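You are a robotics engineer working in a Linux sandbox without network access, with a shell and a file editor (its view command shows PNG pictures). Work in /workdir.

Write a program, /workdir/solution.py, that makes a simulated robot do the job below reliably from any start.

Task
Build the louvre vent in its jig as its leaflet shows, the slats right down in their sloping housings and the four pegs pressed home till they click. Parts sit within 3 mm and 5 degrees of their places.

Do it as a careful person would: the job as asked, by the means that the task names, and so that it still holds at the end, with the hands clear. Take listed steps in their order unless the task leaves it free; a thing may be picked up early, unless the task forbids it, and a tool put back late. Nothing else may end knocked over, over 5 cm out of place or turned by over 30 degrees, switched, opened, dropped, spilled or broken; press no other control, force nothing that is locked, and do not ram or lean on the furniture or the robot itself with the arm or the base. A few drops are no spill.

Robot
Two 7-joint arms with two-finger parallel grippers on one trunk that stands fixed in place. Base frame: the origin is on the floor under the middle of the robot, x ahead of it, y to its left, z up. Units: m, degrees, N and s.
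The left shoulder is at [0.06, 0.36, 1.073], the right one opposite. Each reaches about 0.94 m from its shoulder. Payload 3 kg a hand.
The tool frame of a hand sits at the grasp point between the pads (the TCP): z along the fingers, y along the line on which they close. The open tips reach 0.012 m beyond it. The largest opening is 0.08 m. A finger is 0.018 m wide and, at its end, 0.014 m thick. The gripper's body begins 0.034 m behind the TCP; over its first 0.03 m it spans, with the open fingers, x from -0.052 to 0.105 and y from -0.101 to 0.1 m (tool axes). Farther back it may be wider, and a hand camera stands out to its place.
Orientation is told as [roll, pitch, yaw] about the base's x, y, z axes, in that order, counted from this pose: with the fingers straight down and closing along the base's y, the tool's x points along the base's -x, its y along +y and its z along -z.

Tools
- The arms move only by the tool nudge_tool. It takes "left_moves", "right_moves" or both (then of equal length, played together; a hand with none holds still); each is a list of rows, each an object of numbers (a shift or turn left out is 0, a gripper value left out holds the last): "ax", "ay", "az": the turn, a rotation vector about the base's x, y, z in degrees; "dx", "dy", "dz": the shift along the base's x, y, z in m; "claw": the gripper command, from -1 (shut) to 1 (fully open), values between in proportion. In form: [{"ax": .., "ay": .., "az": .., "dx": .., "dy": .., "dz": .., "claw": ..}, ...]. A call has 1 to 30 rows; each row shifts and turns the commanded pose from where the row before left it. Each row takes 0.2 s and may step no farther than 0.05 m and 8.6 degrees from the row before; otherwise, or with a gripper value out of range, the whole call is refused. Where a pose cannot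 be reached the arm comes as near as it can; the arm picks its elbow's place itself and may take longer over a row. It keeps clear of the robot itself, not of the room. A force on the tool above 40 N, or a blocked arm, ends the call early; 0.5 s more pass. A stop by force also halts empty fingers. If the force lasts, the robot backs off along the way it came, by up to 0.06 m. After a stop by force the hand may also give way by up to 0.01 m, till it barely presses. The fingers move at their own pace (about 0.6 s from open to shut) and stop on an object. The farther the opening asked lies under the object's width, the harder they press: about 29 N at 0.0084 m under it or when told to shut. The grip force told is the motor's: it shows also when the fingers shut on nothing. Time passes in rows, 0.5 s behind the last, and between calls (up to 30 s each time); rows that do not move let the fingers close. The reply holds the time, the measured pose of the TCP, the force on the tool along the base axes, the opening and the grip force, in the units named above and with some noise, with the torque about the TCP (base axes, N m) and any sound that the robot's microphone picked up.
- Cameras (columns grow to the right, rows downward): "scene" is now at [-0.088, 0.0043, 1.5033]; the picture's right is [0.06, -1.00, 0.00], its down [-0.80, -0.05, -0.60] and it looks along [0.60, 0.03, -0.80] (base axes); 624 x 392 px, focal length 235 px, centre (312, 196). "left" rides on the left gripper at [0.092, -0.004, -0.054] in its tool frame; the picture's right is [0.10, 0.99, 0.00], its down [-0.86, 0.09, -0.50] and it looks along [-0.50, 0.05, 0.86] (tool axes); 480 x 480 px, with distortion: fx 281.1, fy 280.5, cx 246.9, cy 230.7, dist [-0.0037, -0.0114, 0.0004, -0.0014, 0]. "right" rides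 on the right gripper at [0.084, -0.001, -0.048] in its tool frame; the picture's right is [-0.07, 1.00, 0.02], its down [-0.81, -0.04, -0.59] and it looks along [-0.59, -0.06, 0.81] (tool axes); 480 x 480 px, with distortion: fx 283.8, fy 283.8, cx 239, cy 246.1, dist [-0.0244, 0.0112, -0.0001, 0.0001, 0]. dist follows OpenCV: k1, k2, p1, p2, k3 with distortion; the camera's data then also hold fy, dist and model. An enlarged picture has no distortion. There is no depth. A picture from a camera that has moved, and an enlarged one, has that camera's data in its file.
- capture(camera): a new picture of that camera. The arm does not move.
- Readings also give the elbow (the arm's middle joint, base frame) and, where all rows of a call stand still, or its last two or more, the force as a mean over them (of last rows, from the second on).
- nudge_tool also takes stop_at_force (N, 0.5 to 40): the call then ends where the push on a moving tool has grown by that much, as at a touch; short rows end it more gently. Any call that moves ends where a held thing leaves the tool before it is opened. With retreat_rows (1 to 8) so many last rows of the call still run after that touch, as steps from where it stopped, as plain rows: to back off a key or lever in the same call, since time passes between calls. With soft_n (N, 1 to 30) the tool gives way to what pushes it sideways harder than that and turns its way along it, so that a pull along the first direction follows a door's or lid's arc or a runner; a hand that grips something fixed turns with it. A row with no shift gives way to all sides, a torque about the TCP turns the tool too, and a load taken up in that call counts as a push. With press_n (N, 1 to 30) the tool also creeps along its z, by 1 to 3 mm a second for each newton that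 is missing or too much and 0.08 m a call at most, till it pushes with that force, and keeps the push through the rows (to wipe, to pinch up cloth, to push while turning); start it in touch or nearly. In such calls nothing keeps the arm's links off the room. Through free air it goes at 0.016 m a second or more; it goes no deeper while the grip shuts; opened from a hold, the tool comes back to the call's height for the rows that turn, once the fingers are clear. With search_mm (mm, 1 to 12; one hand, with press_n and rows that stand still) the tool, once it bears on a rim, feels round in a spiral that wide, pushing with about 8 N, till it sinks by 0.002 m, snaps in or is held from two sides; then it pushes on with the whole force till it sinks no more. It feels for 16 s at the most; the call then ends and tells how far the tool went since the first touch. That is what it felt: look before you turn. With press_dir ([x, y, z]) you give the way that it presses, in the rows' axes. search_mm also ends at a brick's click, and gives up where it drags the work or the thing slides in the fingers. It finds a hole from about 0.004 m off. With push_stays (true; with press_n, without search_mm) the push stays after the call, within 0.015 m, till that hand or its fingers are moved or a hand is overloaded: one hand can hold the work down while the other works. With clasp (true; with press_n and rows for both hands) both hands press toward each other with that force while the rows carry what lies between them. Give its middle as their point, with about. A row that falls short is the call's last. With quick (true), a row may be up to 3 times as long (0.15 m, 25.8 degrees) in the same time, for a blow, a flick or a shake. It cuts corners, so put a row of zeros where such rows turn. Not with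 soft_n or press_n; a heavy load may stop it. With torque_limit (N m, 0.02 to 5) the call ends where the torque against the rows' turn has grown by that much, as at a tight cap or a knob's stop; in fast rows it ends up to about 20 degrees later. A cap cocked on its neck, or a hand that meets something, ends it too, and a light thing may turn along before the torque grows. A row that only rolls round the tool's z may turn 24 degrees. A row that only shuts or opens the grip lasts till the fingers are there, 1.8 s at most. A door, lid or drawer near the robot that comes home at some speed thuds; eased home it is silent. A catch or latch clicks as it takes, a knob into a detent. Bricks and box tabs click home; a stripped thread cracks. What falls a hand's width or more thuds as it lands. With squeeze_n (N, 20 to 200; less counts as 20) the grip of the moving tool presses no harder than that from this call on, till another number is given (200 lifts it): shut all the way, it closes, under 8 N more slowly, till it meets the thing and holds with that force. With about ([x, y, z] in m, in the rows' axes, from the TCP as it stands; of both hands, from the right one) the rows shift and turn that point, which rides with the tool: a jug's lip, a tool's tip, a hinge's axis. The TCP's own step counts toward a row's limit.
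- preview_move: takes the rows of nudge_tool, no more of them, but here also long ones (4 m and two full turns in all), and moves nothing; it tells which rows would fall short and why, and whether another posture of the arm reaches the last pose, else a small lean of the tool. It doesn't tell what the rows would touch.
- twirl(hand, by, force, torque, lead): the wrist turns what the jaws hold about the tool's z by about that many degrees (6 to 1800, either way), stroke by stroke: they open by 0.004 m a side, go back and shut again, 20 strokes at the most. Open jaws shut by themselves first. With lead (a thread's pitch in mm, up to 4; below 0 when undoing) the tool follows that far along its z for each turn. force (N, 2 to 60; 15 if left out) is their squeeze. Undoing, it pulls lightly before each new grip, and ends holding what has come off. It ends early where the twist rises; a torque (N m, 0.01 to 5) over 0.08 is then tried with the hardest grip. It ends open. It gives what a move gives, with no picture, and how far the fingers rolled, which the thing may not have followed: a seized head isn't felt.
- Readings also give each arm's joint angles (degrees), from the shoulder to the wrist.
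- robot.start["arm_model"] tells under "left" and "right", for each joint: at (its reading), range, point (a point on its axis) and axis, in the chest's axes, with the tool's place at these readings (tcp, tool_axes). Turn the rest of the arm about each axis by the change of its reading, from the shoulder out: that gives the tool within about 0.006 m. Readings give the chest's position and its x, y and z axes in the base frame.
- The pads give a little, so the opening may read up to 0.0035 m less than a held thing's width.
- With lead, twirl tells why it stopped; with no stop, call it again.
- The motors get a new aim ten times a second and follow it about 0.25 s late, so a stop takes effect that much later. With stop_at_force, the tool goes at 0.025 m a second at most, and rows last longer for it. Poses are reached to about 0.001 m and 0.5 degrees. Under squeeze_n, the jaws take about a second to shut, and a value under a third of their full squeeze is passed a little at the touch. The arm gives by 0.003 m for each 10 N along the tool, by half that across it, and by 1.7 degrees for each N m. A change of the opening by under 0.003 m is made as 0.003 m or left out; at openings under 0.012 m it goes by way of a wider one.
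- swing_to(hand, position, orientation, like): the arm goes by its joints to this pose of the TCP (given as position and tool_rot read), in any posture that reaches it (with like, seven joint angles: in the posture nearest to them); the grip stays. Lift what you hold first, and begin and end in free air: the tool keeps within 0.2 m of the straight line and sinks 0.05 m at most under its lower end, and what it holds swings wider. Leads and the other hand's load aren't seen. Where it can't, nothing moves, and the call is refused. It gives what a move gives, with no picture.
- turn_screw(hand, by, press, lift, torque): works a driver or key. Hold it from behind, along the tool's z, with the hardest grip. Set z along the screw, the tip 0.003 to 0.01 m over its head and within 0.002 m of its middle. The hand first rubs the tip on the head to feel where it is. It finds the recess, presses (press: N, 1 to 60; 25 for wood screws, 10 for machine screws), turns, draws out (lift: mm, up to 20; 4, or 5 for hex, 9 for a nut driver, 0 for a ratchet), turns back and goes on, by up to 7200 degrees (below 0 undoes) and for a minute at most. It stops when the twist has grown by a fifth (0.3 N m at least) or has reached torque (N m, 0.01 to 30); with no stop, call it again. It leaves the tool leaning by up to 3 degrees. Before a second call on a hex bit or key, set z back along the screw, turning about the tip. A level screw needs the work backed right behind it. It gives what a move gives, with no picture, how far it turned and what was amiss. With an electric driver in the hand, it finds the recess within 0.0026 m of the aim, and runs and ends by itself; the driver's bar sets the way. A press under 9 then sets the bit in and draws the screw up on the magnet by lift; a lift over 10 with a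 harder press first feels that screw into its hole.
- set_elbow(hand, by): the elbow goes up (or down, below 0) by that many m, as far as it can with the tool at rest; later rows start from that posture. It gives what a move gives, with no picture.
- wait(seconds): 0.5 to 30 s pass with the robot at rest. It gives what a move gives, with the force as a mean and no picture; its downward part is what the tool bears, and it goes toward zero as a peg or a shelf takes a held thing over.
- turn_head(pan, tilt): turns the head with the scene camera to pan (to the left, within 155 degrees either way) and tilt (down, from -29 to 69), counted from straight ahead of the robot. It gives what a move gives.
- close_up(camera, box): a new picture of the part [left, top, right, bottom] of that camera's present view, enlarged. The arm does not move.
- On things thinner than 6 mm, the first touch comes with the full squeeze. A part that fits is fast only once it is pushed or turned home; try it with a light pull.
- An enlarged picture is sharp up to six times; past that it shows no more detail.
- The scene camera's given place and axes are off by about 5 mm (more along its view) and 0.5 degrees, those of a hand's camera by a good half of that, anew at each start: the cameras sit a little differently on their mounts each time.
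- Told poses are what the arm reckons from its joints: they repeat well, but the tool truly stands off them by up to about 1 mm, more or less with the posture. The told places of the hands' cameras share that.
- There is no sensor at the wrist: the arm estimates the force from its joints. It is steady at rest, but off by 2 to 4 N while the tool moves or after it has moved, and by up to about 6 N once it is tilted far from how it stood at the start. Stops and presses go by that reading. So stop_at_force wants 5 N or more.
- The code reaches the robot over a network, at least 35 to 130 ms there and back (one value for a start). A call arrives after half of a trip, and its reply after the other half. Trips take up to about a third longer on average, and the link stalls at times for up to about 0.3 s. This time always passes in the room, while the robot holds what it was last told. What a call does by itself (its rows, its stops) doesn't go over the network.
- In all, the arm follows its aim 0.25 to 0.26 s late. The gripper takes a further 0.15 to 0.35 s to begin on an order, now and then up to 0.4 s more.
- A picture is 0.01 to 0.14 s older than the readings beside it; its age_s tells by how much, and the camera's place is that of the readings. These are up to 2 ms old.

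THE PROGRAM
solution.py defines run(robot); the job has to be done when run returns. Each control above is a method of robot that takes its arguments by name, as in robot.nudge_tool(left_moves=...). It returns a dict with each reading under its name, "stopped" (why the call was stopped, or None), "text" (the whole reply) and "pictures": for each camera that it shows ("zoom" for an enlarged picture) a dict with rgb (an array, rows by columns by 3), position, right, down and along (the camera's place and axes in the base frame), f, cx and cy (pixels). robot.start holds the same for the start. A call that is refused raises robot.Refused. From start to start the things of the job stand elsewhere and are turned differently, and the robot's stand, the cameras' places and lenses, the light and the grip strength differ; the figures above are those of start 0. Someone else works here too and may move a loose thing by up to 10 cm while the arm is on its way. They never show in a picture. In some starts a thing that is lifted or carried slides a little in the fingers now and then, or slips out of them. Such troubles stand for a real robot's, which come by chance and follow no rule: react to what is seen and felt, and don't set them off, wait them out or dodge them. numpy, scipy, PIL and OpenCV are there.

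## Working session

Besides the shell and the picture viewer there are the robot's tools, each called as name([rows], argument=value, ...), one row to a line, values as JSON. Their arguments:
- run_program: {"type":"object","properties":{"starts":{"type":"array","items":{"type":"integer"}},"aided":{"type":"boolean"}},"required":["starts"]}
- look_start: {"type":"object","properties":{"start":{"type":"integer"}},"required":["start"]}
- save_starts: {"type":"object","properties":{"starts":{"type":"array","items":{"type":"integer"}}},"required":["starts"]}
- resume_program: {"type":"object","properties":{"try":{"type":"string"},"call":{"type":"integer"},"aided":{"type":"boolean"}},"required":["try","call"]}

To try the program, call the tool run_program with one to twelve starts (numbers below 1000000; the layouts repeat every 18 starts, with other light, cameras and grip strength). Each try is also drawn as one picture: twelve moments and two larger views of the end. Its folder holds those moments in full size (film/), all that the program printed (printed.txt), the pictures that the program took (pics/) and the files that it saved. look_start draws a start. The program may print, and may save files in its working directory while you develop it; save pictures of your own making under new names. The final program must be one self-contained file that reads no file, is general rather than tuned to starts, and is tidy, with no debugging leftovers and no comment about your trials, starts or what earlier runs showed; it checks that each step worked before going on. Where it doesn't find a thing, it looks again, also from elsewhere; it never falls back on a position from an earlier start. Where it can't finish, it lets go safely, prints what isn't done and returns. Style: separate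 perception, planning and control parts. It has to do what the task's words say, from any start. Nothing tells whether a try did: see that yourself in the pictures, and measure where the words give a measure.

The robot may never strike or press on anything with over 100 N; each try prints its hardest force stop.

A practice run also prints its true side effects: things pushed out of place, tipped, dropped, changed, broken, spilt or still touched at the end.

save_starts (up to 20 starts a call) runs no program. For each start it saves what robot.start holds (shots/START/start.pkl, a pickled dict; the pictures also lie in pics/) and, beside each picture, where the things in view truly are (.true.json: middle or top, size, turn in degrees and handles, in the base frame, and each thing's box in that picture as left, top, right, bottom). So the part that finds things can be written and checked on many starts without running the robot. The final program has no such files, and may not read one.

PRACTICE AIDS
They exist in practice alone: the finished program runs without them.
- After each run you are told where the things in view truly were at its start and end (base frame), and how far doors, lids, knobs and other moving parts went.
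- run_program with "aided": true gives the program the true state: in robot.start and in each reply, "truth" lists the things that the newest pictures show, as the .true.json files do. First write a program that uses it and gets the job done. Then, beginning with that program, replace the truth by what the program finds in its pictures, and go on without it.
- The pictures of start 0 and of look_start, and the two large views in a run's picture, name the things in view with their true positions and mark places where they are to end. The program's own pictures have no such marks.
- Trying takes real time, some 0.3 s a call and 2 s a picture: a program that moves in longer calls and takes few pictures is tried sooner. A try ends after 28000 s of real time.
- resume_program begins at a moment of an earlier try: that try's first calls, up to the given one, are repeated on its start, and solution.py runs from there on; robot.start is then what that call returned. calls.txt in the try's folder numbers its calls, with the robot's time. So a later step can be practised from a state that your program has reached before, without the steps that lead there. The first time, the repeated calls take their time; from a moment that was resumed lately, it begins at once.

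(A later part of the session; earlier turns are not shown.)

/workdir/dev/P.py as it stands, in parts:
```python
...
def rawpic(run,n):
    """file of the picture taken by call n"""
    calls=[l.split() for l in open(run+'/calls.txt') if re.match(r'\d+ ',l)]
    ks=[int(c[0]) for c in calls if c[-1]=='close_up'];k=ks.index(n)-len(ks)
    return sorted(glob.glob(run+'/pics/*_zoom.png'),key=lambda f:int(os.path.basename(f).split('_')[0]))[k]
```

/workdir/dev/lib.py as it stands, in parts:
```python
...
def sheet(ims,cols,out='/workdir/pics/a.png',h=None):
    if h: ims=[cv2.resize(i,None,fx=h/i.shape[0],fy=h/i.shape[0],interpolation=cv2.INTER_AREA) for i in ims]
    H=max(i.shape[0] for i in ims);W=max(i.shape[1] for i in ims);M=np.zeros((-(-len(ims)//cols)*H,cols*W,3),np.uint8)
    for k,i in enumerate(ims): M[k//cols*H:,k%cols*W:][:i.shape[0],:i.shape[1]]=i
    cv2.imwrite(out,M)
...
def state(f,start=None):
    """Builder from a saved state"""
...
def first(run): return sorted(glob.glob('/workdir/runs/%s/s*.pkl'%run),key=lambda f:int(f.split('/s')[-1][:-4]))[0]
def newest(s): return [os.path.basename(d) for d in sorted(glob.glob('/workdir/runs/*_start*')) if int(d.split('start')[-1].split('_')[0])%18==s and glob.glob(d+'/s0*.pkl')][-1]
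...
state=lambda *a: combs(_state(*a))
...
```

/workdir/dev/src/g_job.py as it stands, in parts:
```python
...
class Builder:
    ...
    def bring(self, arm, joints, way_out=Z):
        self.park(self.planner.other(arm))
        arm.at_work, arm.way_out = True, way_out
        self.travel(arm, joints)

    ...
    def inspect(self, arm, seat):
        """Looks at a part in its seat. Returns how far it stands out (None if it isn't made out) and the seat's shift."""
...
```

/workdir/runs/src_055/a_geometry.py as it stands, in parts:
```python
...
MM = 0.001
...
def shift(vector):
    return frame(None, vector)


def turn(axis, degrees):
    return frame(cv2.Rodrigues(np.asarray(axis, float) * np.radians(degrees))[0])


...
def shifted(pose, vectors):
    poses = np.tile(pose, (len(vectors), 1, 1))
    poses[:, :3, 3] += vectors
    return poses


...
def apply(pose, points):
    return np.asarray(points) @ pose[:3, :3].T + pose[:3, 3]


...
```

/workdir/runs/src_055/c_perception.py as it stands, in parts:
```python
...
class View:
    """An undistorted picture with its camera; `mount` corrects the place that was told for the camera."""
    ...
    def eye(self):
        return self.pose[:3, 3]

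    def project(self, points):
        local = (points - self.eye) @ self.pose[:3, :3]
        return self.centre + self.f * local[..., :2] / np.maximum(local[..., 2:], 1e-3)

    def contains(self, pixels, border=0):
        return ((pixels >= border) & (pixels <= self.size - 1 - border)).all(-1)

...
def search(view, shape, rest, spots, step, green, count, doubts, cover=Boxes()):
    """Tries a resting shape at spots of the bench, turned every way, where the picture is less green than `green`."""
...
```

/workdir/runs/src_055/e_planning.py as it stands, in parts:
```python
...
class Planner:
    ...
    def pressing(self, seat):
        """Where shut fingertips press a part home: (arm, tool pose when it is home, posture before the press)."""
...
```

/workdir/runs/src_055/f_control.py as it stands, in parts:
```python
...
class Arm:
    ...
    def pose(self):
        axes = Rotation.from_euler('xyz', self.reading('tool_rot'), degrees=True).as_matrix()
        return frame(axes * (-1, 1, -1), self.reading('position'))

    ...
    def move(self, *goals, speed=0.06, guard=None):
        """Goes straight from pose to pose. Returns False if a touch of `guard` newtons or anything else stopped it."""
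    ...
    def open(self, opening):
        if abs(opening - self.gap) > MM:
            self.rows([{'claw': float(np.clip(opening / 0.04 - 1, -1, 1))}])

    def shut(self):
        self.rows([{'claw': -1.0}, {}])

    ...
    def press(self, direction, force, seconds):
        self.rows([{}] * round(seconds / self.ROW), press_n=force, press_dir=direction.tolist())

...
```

View /workdir/pics/a.png

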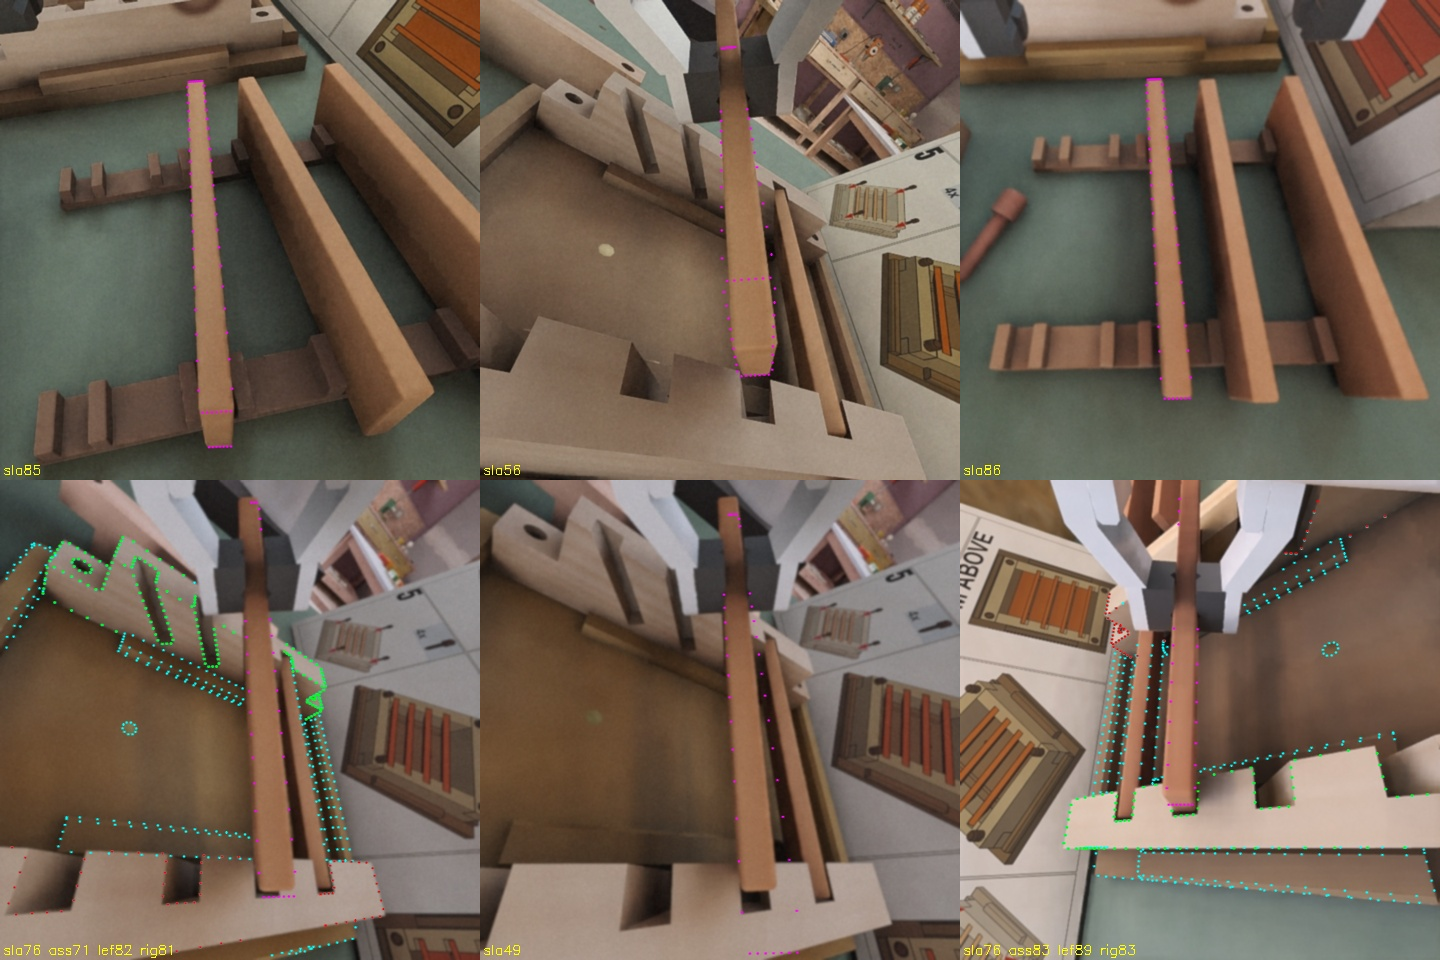

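```bash
cd /workdir; grep -A6 "#147 HARD" runs/055_start114/log.txt | cut -c1-100; grep -h HARD runs/0[2-4]*/log.txt | grep -o "at [0-9]* N" | sort | uniq -c; cat > /tmp/t.py <<'E'
def test(b):
    import re
    B=b.bench;P=b.planner;seat=B.seats[2];rng=np.random.default_rng(1)
    arm,home,before=P.pressing(seat);way=B.jig.pose[:3,:3]@seat.way
    b.bring(arm,before,way);out,drift=b.inspect(arm,seat);home0=drift@home
    print('closing along slat',abs(home0[:3,1]@B.jig.pose[:3,0]))
    for mode in ('shut','ajar'):
        stops=[];fs=[]
        for k in range(110):
            home=home0@shift(np.r_[rng.uniform(-1,1,2),0]*MM)@turn(X,rng.normal(0,.5))@turn(Y,rng.normal(0,.5))
            if mode=='shut' and arm.gap>MM: arm.shut()
            if mode=='ajar': arm.open(.004)
            for name,act in (('near',lambda:arm.move(shift(way*5*MM)@home,guard=7)),('touch',lambda:arm.move(shift(-way*2*MM)@home,speed=.008,guard=6.01)),('press',lambda:arm.press(-way,12,1.0)),('off',lambda:arm.move(*shifted(arm.pose,np.outer((1,4,12),way)*MM)))):
                act();s=b.rig.readings['stopped'] or ''
                if 'limit' in s: stops.append((k,name,re.search(r'row \d+',s).group(0),re.search(r'at (\d+) N',s).group(1)))
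                if name=='press': fs.append(np.linalg.norm(arm.force))
        print(mode,stops,np.percentile(fs,(5,50,95)).round(1))
E
n=$(grep -A12 "#147 HARD" runs/055_start114/log.txt | grep -o "^#[0-9]* PLAN" | head -1 | tr -dc 0-9); dev/RS 055_start114 $n /tmp/t.py
```

```text
   #147 HARD stopped in row 2 (left hand): the force on the tool passed its limit at 40 N (the readi
#147 SETBACK the hand did not come away from the slat 4
#156 take_in 1s missing {}
   #157 swing off [9.0, 4.0, 14.0, 114.0, -9.0, 76.0, -60.0] [2.0, 4.0, 21.0, 114.0, -9.0, 76.0, -60
 #161 inspect slat 4 [75, 82] out 0.8 [-0.1, -0.1, -0.3, 0.2, -0.4, 0.1]
 #169 inspect slat 4 [72, 84] out 1.17 [0.3, -0.1, 0.1, 0.2, 0.9, 0.1]
slat 4 felt 0.3 seen 1.2
      4 at 40 N
2653 ../solution.py
call 169
```

resume_program(try="055_start114", call=169, aided=false)

```text
start 114: the program ran to its end; ended at 1433 s after 885 calls; force stops 2, the hardest at 40 N; side effects: the hand isn't clear of louvre slat0; picture: runs/056_start114/film.png
truly, at the start (base frame, m): left stile middle [0.413, 0.106, 0.736], turned -26.0 degrees; lapped rail middle [0.4, -0.08, 0.736], turned 11.0 degrees; right stile middle [0.308, 0.181, 0.736], turned 0.0 degrees; lapped rail middle [0.622, -0.091, 0.736], turned 4.0 degrees; cedar slat middle [0.793, 0.052, 0.739], turned -4.0 degrees; cedar slat middle [0.801, 0.112, 0.739], turned -6.0 degrees; cedar slat middle [0.799, 0.139, 0.739], turned -4.0 degrees; cedar slat middle [0.801, 0.183, 0.739], turned -4.0 degrees; oak peg middle [0.741, 0.021, 0.721], turned 163.0 degrees; oak peg middle [0.786, -0.064, 0.721], turned 79.0 degrees; oak peg middle [0.819, -0.107, 0.721], turned 32.0 degrees; oak peg middle [0.856, -0.056, 0.721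], turned -148.0 degrees; louvre vent leaflet middle [0.595, 0.32, 0.849], turned -4.0 degrees; manifold leaflet middle [0.61, 0.542, 0.849], turned 176.0 degrees; brass bathroom bolt middle [0.922, -0.05, 0.738], turned -4.0 degrees
truly, at the end (base frame, m): left stile middle [0.511, 0.107, 0.748], turned -4.0 degrees; lapped rail middle [0.4, -0.08, 0.736], turned 11.0 degrees; right stile middle [0.651, 0.098, 0.748], turned -4.0 degrees; lapped rail middle [0.622, -0.091, 0.736], turned 4.0 degrees; cedar slat middle [0.585, 0.152, 0.75], turned -4.0 degrees; cedar slat middle [0.801, 0.112, 0.739], turned -6.0 degrees; cedar slat middle [0.799, 0.139, 0.739], turned -4.0 degrees; cedar slat middle [0.801, 0.183, 0.739], turned -4.0 degrees; oak peg middle [0.741, 0.021, 0.721], turned 163.0 degrees; oak peg middle [0.786, -0.064, 0.721], turned 79.0 degrees; oak peg middle [0.819, -0.107, 0.721], turned 32.0 degrees; oak peg middle [0.856, -0.056, 0.721], turned -148.0 degrees; louvre vent leaflet middle [0.595, 0.32, 0.849], turned -4.0 degrees; brass thumbturn middle [0.945, 0.053, 0.736], turned -19.0 degrees; brass bathroom bolt middle [0.922, -0.05, 0.738], turned -4.0 degrees; brass lever middle [1.012, 0.11, 0.747], turned -4.0 degrees
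closing along slat 0.003541808640657441
shut [(2, 'touch', 'row 6', '40')] [11.3 12.2 13.2]
ajar [] [11.3 12.3 13.3]
left 9
```

```bash
cd /workdir; for r in runs/055_*; do echo -n "$(grep -c snap $r/log.txt)/$(grep -c thud $r/log.txt) "; done; echo; cat runs/055_*/log.txt | grep "pressed" | awk '{gsub(/[\[\],]/,""); if ($6==1) print int($5+0.5)}' | sort -n | uniq -c | tr '\n' ';'; echo; cat runs/055_*/log.txt | grep -o "heard: [a-z ,]*" | sort | uniq -c; sed -n '/^def leaflet_shape/,/^def /p' dev/src/b_shapes.py; dev/R <<'E'
ims=[]
for L in range(18):
    r=newest(L)
    if L==7: r='051_start115'
    if L==6: r='055_start114'
    f=first(r);b=state(f);B=b.bench;n=int(f.split('/s')[-1][:-4])
    best=None
    for k in list(range(2,n+1)):
        try: p=pic(rawpic('/workdir/runs/'+r,k))
        except Exception: continue
        hand=np.linalg.norm(np.array(p['position'])-(0,0,1.5))>.2
        v=View(p,np.eye(4))
        g=np.stack(np.meshgrid(np.linspace(-.21,.21,330),np.linspace(.26,0,205)),-1)
        P3=apply(B.leaflet.pose,np.stack([g[...,0],g[...,1]*np.sin(np.radians(20)),g[...,1]*np.cos(np.radians(20))],-1).reshape(-1,3))
        q=v.project(P3);cov=v.contains(q,0).mean();sc=cov**6*np.ptp(q,axis=0).clip(0,500).prod()
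        if best is None or sc>best[0]: best=(sc,cv2.remap(p['rgb'][...,::-1].copy(),*q.reshape(205,330,2).astype(np.float32).transpose(2,0,1),cv2.INTER_LINEAR))
    ims.append(best[1])
sheet(ims,5)
E
```

```text
4/0 4/0 4/0 3/0 4/0 4/0 4/0 4/0 4/0 4/0 4/0 4/0 
      1 10;      1 12;      2 13;      2 14;      1 16;      2 17;      4 18;      6 19;      7 20;      5 21;      2 23;      1 24;      3 25;      2 26;      3 29;      5 30;
     47 heard: snap
def leaflet_shape(half_length):
    """The leaflet leaning on its stand, with its rim and its printed border. Its origin is in the middle of its foot."""
    shape = Shape('leaflet', 1.0, [((-half_length, 0, 0), (half_length, 20, 320))])
    lean = turn(X, -30)
    shape.solid, shape.core = shape.solid.grown(2.5 * MM).moved(lean), shape.core.moved(lean)
    face, up = (-lean[:3, 1], -lean[:3, 1]), lean[:3, 2]
    for end, inset in itertools.product((X, -X), (0, 1)):
        foot, side = Z * 2.3 + up * 6 * inset, end * (half_length - 7 * inset)
        shape.line(foot + end * 110, foot + side, face)
        shape.line(foot + side, foot + side + up * 200, face)
    return shape


def joined_shape(members):
```

View /workdir/pics/a.png

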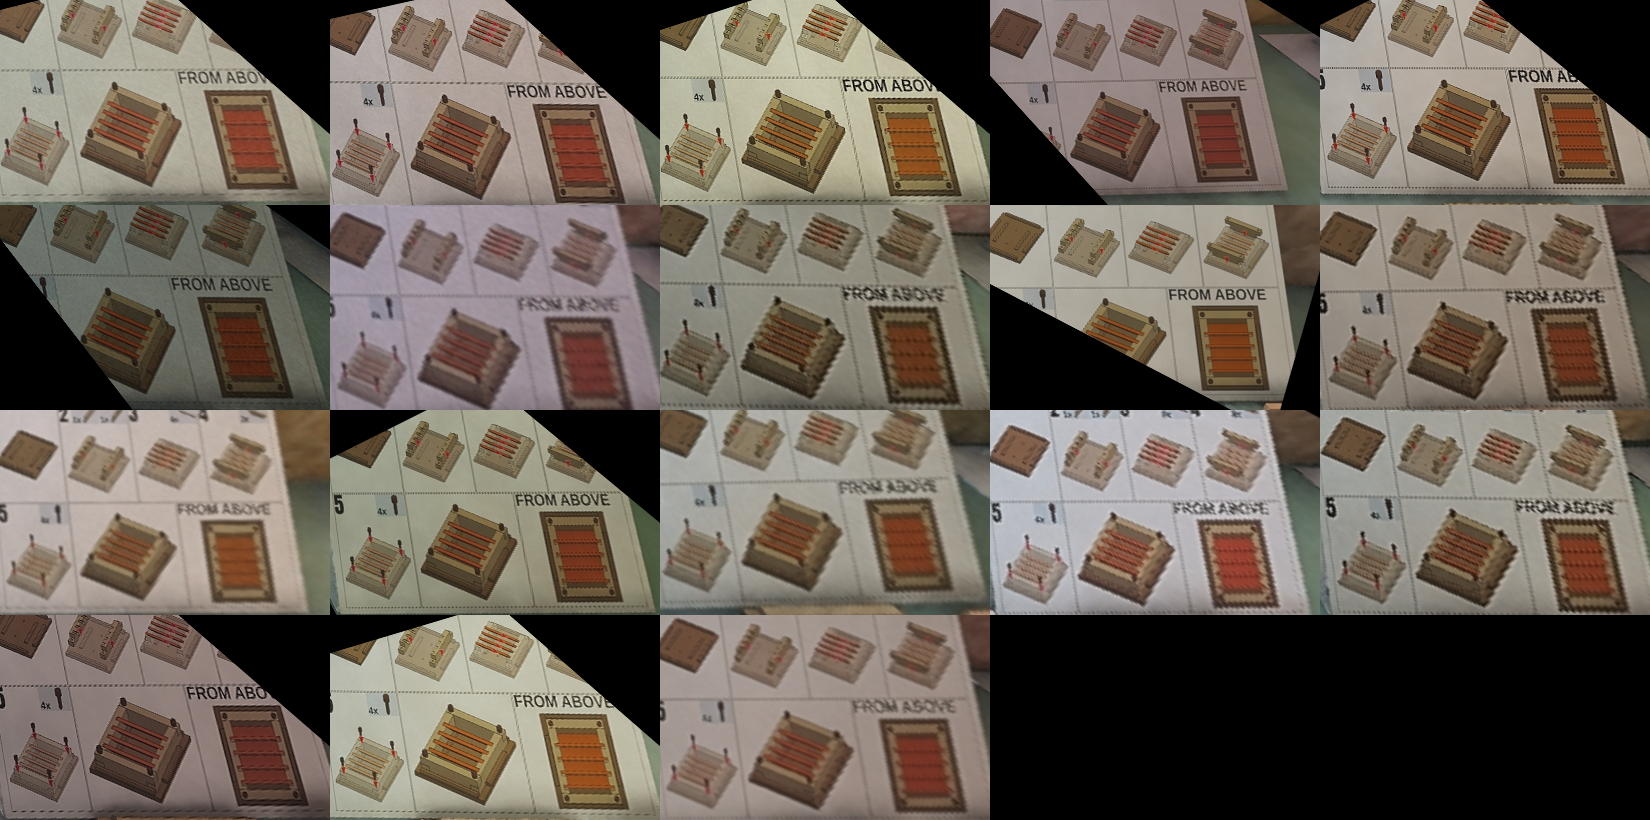

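```bash
cd /workdir && cat dev/build.sh && cat dev/tail.py && grep -n "LOG\|6\.01\|10\.01\|_S\b" dev/src/*.py && wc dev/src/*.py
```

```text
#!/bin/bash
# build.sh [final] : concatenates the sources; without "final" the logging tail is added
cd /workdir/dev; cat src/*.py > ../solution.py
[ "$1" = final ] || cat tail.py $@ >> ../solution.py
python3 -m py_compile ../solution.py && wc -l ../solution.py


# ---- development logging
import time as _time
_log = open('log.txt', 'w')
def LOG(*a):
    print(*[np.round(x, 2).tolist() if isinstance(x, (np.ndarray, float)) else x for x in a], file=_log, flush=True)
LOGS = []
def _tw(p):
    return np.r_[p[:3, 3] * 1000, Rotation.from_matrix(p[:3, :3]).as_rotvec(degrees=True)].round(1)
_S = dict(n=0, view=None, sights=[], b=None)
def _flush():
    v = _S['view']
    if v is None: return
    im = np.clip(v.image, 0, 255).astype(np.uint8)[..., ::-1].copy()
    for k, (name, q, sc) in enumerate(_S['sights']):
        for p in q: cv2.circle(im, tuple((p * 16).astype(int)), 10, [(255, 0, 255), (255, 255, 0), (0, 255, 0), (0, 0, 255)][k % 4], -1, cv2.LINE_AA, 4)
    if im.shape[0] == 480: im = im[::-1, ::-1].copy()
    cv2.putText(im, ' '.join('%s%d' % (n[:3], s * 100) for n, _, s in _S['sights']), (3, im.shape[0] - 6), 0, .45, (0, 255, 255), 1)
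    cv2.imwrite('v%03d.jpg' % v.n, im); _S['view'] = None
def _wrap(owner, name):
    def deco(f):
        old = getattr(owner, name) if owner else globals()[name]
        new = lambda *a, **k: f(old, *a, **k)
        setattr(owner, name, new) if owner else globals().__setitem__(name, new)
    return deco
@_wrap(View, '__init__')
def _(old, self, *a, **k):
    old(self, *a, **k); self.n = _S['n']
@_wrap(None, 'locate')
def _(old, view, shape, *a, **k):
    s = old(view, shape, *a, **k)
    if _S['view'] is not view: _flush(); _S['view'] = view; _S['sights'] = []
    if len(s.shown):
        q = view.project(apply(s.pose, shape.points[s.shown])); L = _S['sights']
        same = [x for x in L if np.linalg.norm(x[1].mean(0) - q.mean(0)) < (25 if view.size[0] > 480 else 90) and (x[0] == shape.name or view.size[0] > 480)]
        if all(x[2] < s.score for x in same) and (s.score > .66 or len(L) < 4):
            _S['sights'] = [x for x in L if not any(x is y for y in same)] + [(shape.name, q, s.score)]
    _S['last'] = s
    return s
@_wrap(Rig, 'call')
def _(old, self, control, **k):
    _S['n'] += 1
    try: r = old(self, control, **k)
    except Setback as e: LOG('   #%d' % _S['n'], str(e)); _S['n'] -= 1; raise
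    extra = [l for l in r['text'].split('\n') if l and l.split(':')[0] not in r and control != 'close_up' and 'head pan' not in l]
    if (r['stopped'] and k.get('stop_at_force') not in (6.01, 10.01)) or extra: LOG('   #%d' % _S['n'], control, str(r['stopped']).replace('the force on the tool', 'F')[11:70] if r['stopped'] else '', [e[:90] for e in extra if not e.startswith('stopped')])
    if any(w in r['text'] for w in ('heard',)): LOG('   #%d' % _S['n'], [l[:70] for l in r['text'].split('\n') if any(w in l for w in ('heard',))])
    if r.get('truth'):
        import json
        open('truth.jsonl', 'a').write(json.dumps([_S['n'], r['truth'] + [dict(name='TOOL', poses=[a.pose for a in self.arms], gaps=[a.gap for a in self.arms], joints=[a.joints for a in self.arms])]], default=lambda o: o.tolist()) + '\n')
    if _S['b'] and control in ('swing_to', 'nudge_tool'):
        a = self.arms[0]; _, c, rad = a.kinematics.forward(a.joints); g = (BENCH_BACK[1:2].moved(_S['b'].jig.pose).distance_to(c) - rad).min()
        if g < .008 and g < _S.get('g', 1) - .002: LOG('   #%d POST' % _S['n'], control, round(g * 1000), 'from', round(_S.get('g', 1) * 1000))
        _S['g'] = g
    if r['stopped'] and ('limit' in r['stopped'] or 'blocked' in r['stopped']): LOG('   #%d HARD' % _S['n'], r['stopped'][:200])
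    if control == 'swing_to':
        d = np.abs(np.array(r[k['hand'] + '_joint angles']) - k['like']).max()
        if d > 6: LOG('   #%d swing off' % _S['n'], np.array(k['like']).round(), np.array(r[k['hand'] + '_joint angles']).round())
    return r
@_wrap(None, 'calibrate')
def _(old, views, *a):
    r = old(views, *a); LOG('calibrate', len(views), _tw(r[0]), round(r[1], 4), 'mount', _tw(r[2]), r[3]); return r
@_wrap(Bench, 'take_in')
def _(old, self, view, *a, **k):
    t = _time.time(); old(self, view, *a, **k); _S['b'] = self
    LOG('#%d take_in %.0fs missing' % (_S['n'], _time.time() - t), {s.name: n for s, n in self.missing().items()})
@_wrap(Planner, 'next_move')
def _(old, self, seats, *more):
    import pickle
    b = self.bench
    pickle.dump(dict(jig=b.jig.pose, scale=b.scale, loose=[(t.shape.name, t.pose) for t in b.loose], placed=[s.thing and s.thing.pose for s in b.seats], done=[s.done for s in b.seats],
                     fix={t.shape.name + ' ' * i: (t.shape.half, t.pose) for i, t in enumerate([b.leaflet] + b.holders)}, clutter=(b.clutter.poses, b.clutter.halves), head=self.arms[0].rig.head_mount, relief=b.relief,
                     start={k: {c: {x: y for x, y in p.items() if x != 'rgb'} for c, p in v.items()} if k == 'pictures' else v for k, v in self.arms[0].rig.robot.start.items()},
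                     arms=[(a.mount, a.parking, a.at_work, a.bracket) for a in self.arms], readings={k: v for k, v in self.arms[0].rig.readings.items() if k != 'pictures'}), open('s%03d.pkl' % _S['n'], 'wb'))
    t = _time.time(); m = old(self, seats, *more)
    if m: LOG('#%d PLAN %.0fs' % (_S['n'], _time.time() - t), m.arm.side, m.thing.shape.name, (inverse(b.jig.pose) @ m.thing.pose)[:2, 3], '->', m.landing.seat.name if m.landing.seat else (inverse(b.jig.pose) @ m.landing.pose)[:2, 3],
              'cost', float(m.cost), 'grip', (m.grip.pose[:3, 3] * 1000).round(), 'w%d s%d' % (m.grip.width * 1000, angle(m.grip.pose, m.grip.approach.pose)), 'tilts', [round(float(np.degrees(np.arccos(-(p @ m.grip.pose)[2, 2] * .99999)))) for p in (m.thing.pose, m.landing.pose)], 'rise', round(m.landing.rise * 1000), *(['RAKE', (inverse(b.jig.pose) @ m.landing.raked.pose)[:2, 3] * 1000, m.landing.stroke @ b.jig.pose[:3, :2] * 1000] if m.landing.raked else []))
    return m
@_wrap(Builder, 'take')
def _(old, self, m):
    p = m.thing.pose
    try: old(self, m)
    finally: LOG(' #%d take' % _S['n'], float(_S['last'].score), _tw(inverse(p) @ m.thing.pose), 'gap', m.arm.gap * 1000)
@_wrap(Builder, 'sight')
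def _(old, self, *a, **k):
    LOGS.clear(); h = self.held; d = old(self, *a, **k); m = self.move; ref = m.landing.pose
    LOG(' #%d sight' % _S['n'], LOGS, [round(s[2] * 100) for s in _S['sights'] if s[0] == 'assembly'], *(['slid', _tw(self.held @ inverse(h))] if np.abs(_tw(self.held @ inverse(h))).max() > .45 else []), 'drift', ((d @ ref - ref)[:3, 3] * 1000).round(1), 'at', _tw(inverse(d @ ref) @ m.arm.pose @ self.held), 'F', m.arm.reading('wrist_force').round())
    return d
@_wrap(Builder, 'level')
def _(old, self, d):
    h = self.held; old(self, d); LOG(' #%d level slid' % _S['n'], _tw(self.held @ inverse(h)), 'gap', self.move.arm.gap * 1000)
@_wrap(Builder, 'inspect')
def _(old, self, arm, seat):
    try: r = old(self, arm, seat)
    except Setback: LOG(' #%d inspect failed' % _S['n'], [round(s[2] * 100) for s in _S['sights']]); raise
    LOG(' #%d inspect' % _S['n'], seat.name, [round(s[2] * 100) for s in _S['sights']], 'out', r[0] and r[0] * 1000, _tw(inverse(self.bench.jig.pose @ seat.pose) @ seat.thing.pose)); return r
@_wrap(None, 'run')
def _(old, robot):
    t = _time.time()
    try: old(robot)
    finally: _flush(); LOG('end %.0fs real' % (_time.time() - t))
dev/src/g_job.py:225:            LOGS.append(round(seen.score * 100))
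dev/src/g_job.py:298:        if arm.move(self.tool_for(drift, depth - 10 * MM, aside), speed=0.008, guard=10.01):
dev/src/g_job.py:380:            arm.move(shift(way * max(top @ way - 6 * MM, 0)) @ home, shift(-way * 2 * MM) @ home, speed=0.008, guard=6.01)
dev/src/g_job.py:385:            LOG('  pressed', felt * 1000, arm.reading('wrist_force'), self.rig.clicks - clicks) if is_peg else 0
dev/src/g_job.py:406:        LOG(seat.name, 'felt', round(felt * 1000, 1), 'seen', out and round(out * 1000, 1))
dev/src/g_job.py:495:                LOG('#%d SETBACK' % _S['n'], setback)
   184    760   6742 dev/src/a_geometry.py
   220   1662  12050 dev/src/b_shapes.py
   296   2054  16786 dev/src/c_perception.py
   337   2279  18538 dev/src/c_scene.py
    79    608   4998 dev/src/d_kinematics.py
   721   5648  43894 dev/src/e_planning.py
   156    755   7208 dev/src/f_control.py
   517   2987  27060 dev/src/g_job.py
  2510  16753 137276 total
```

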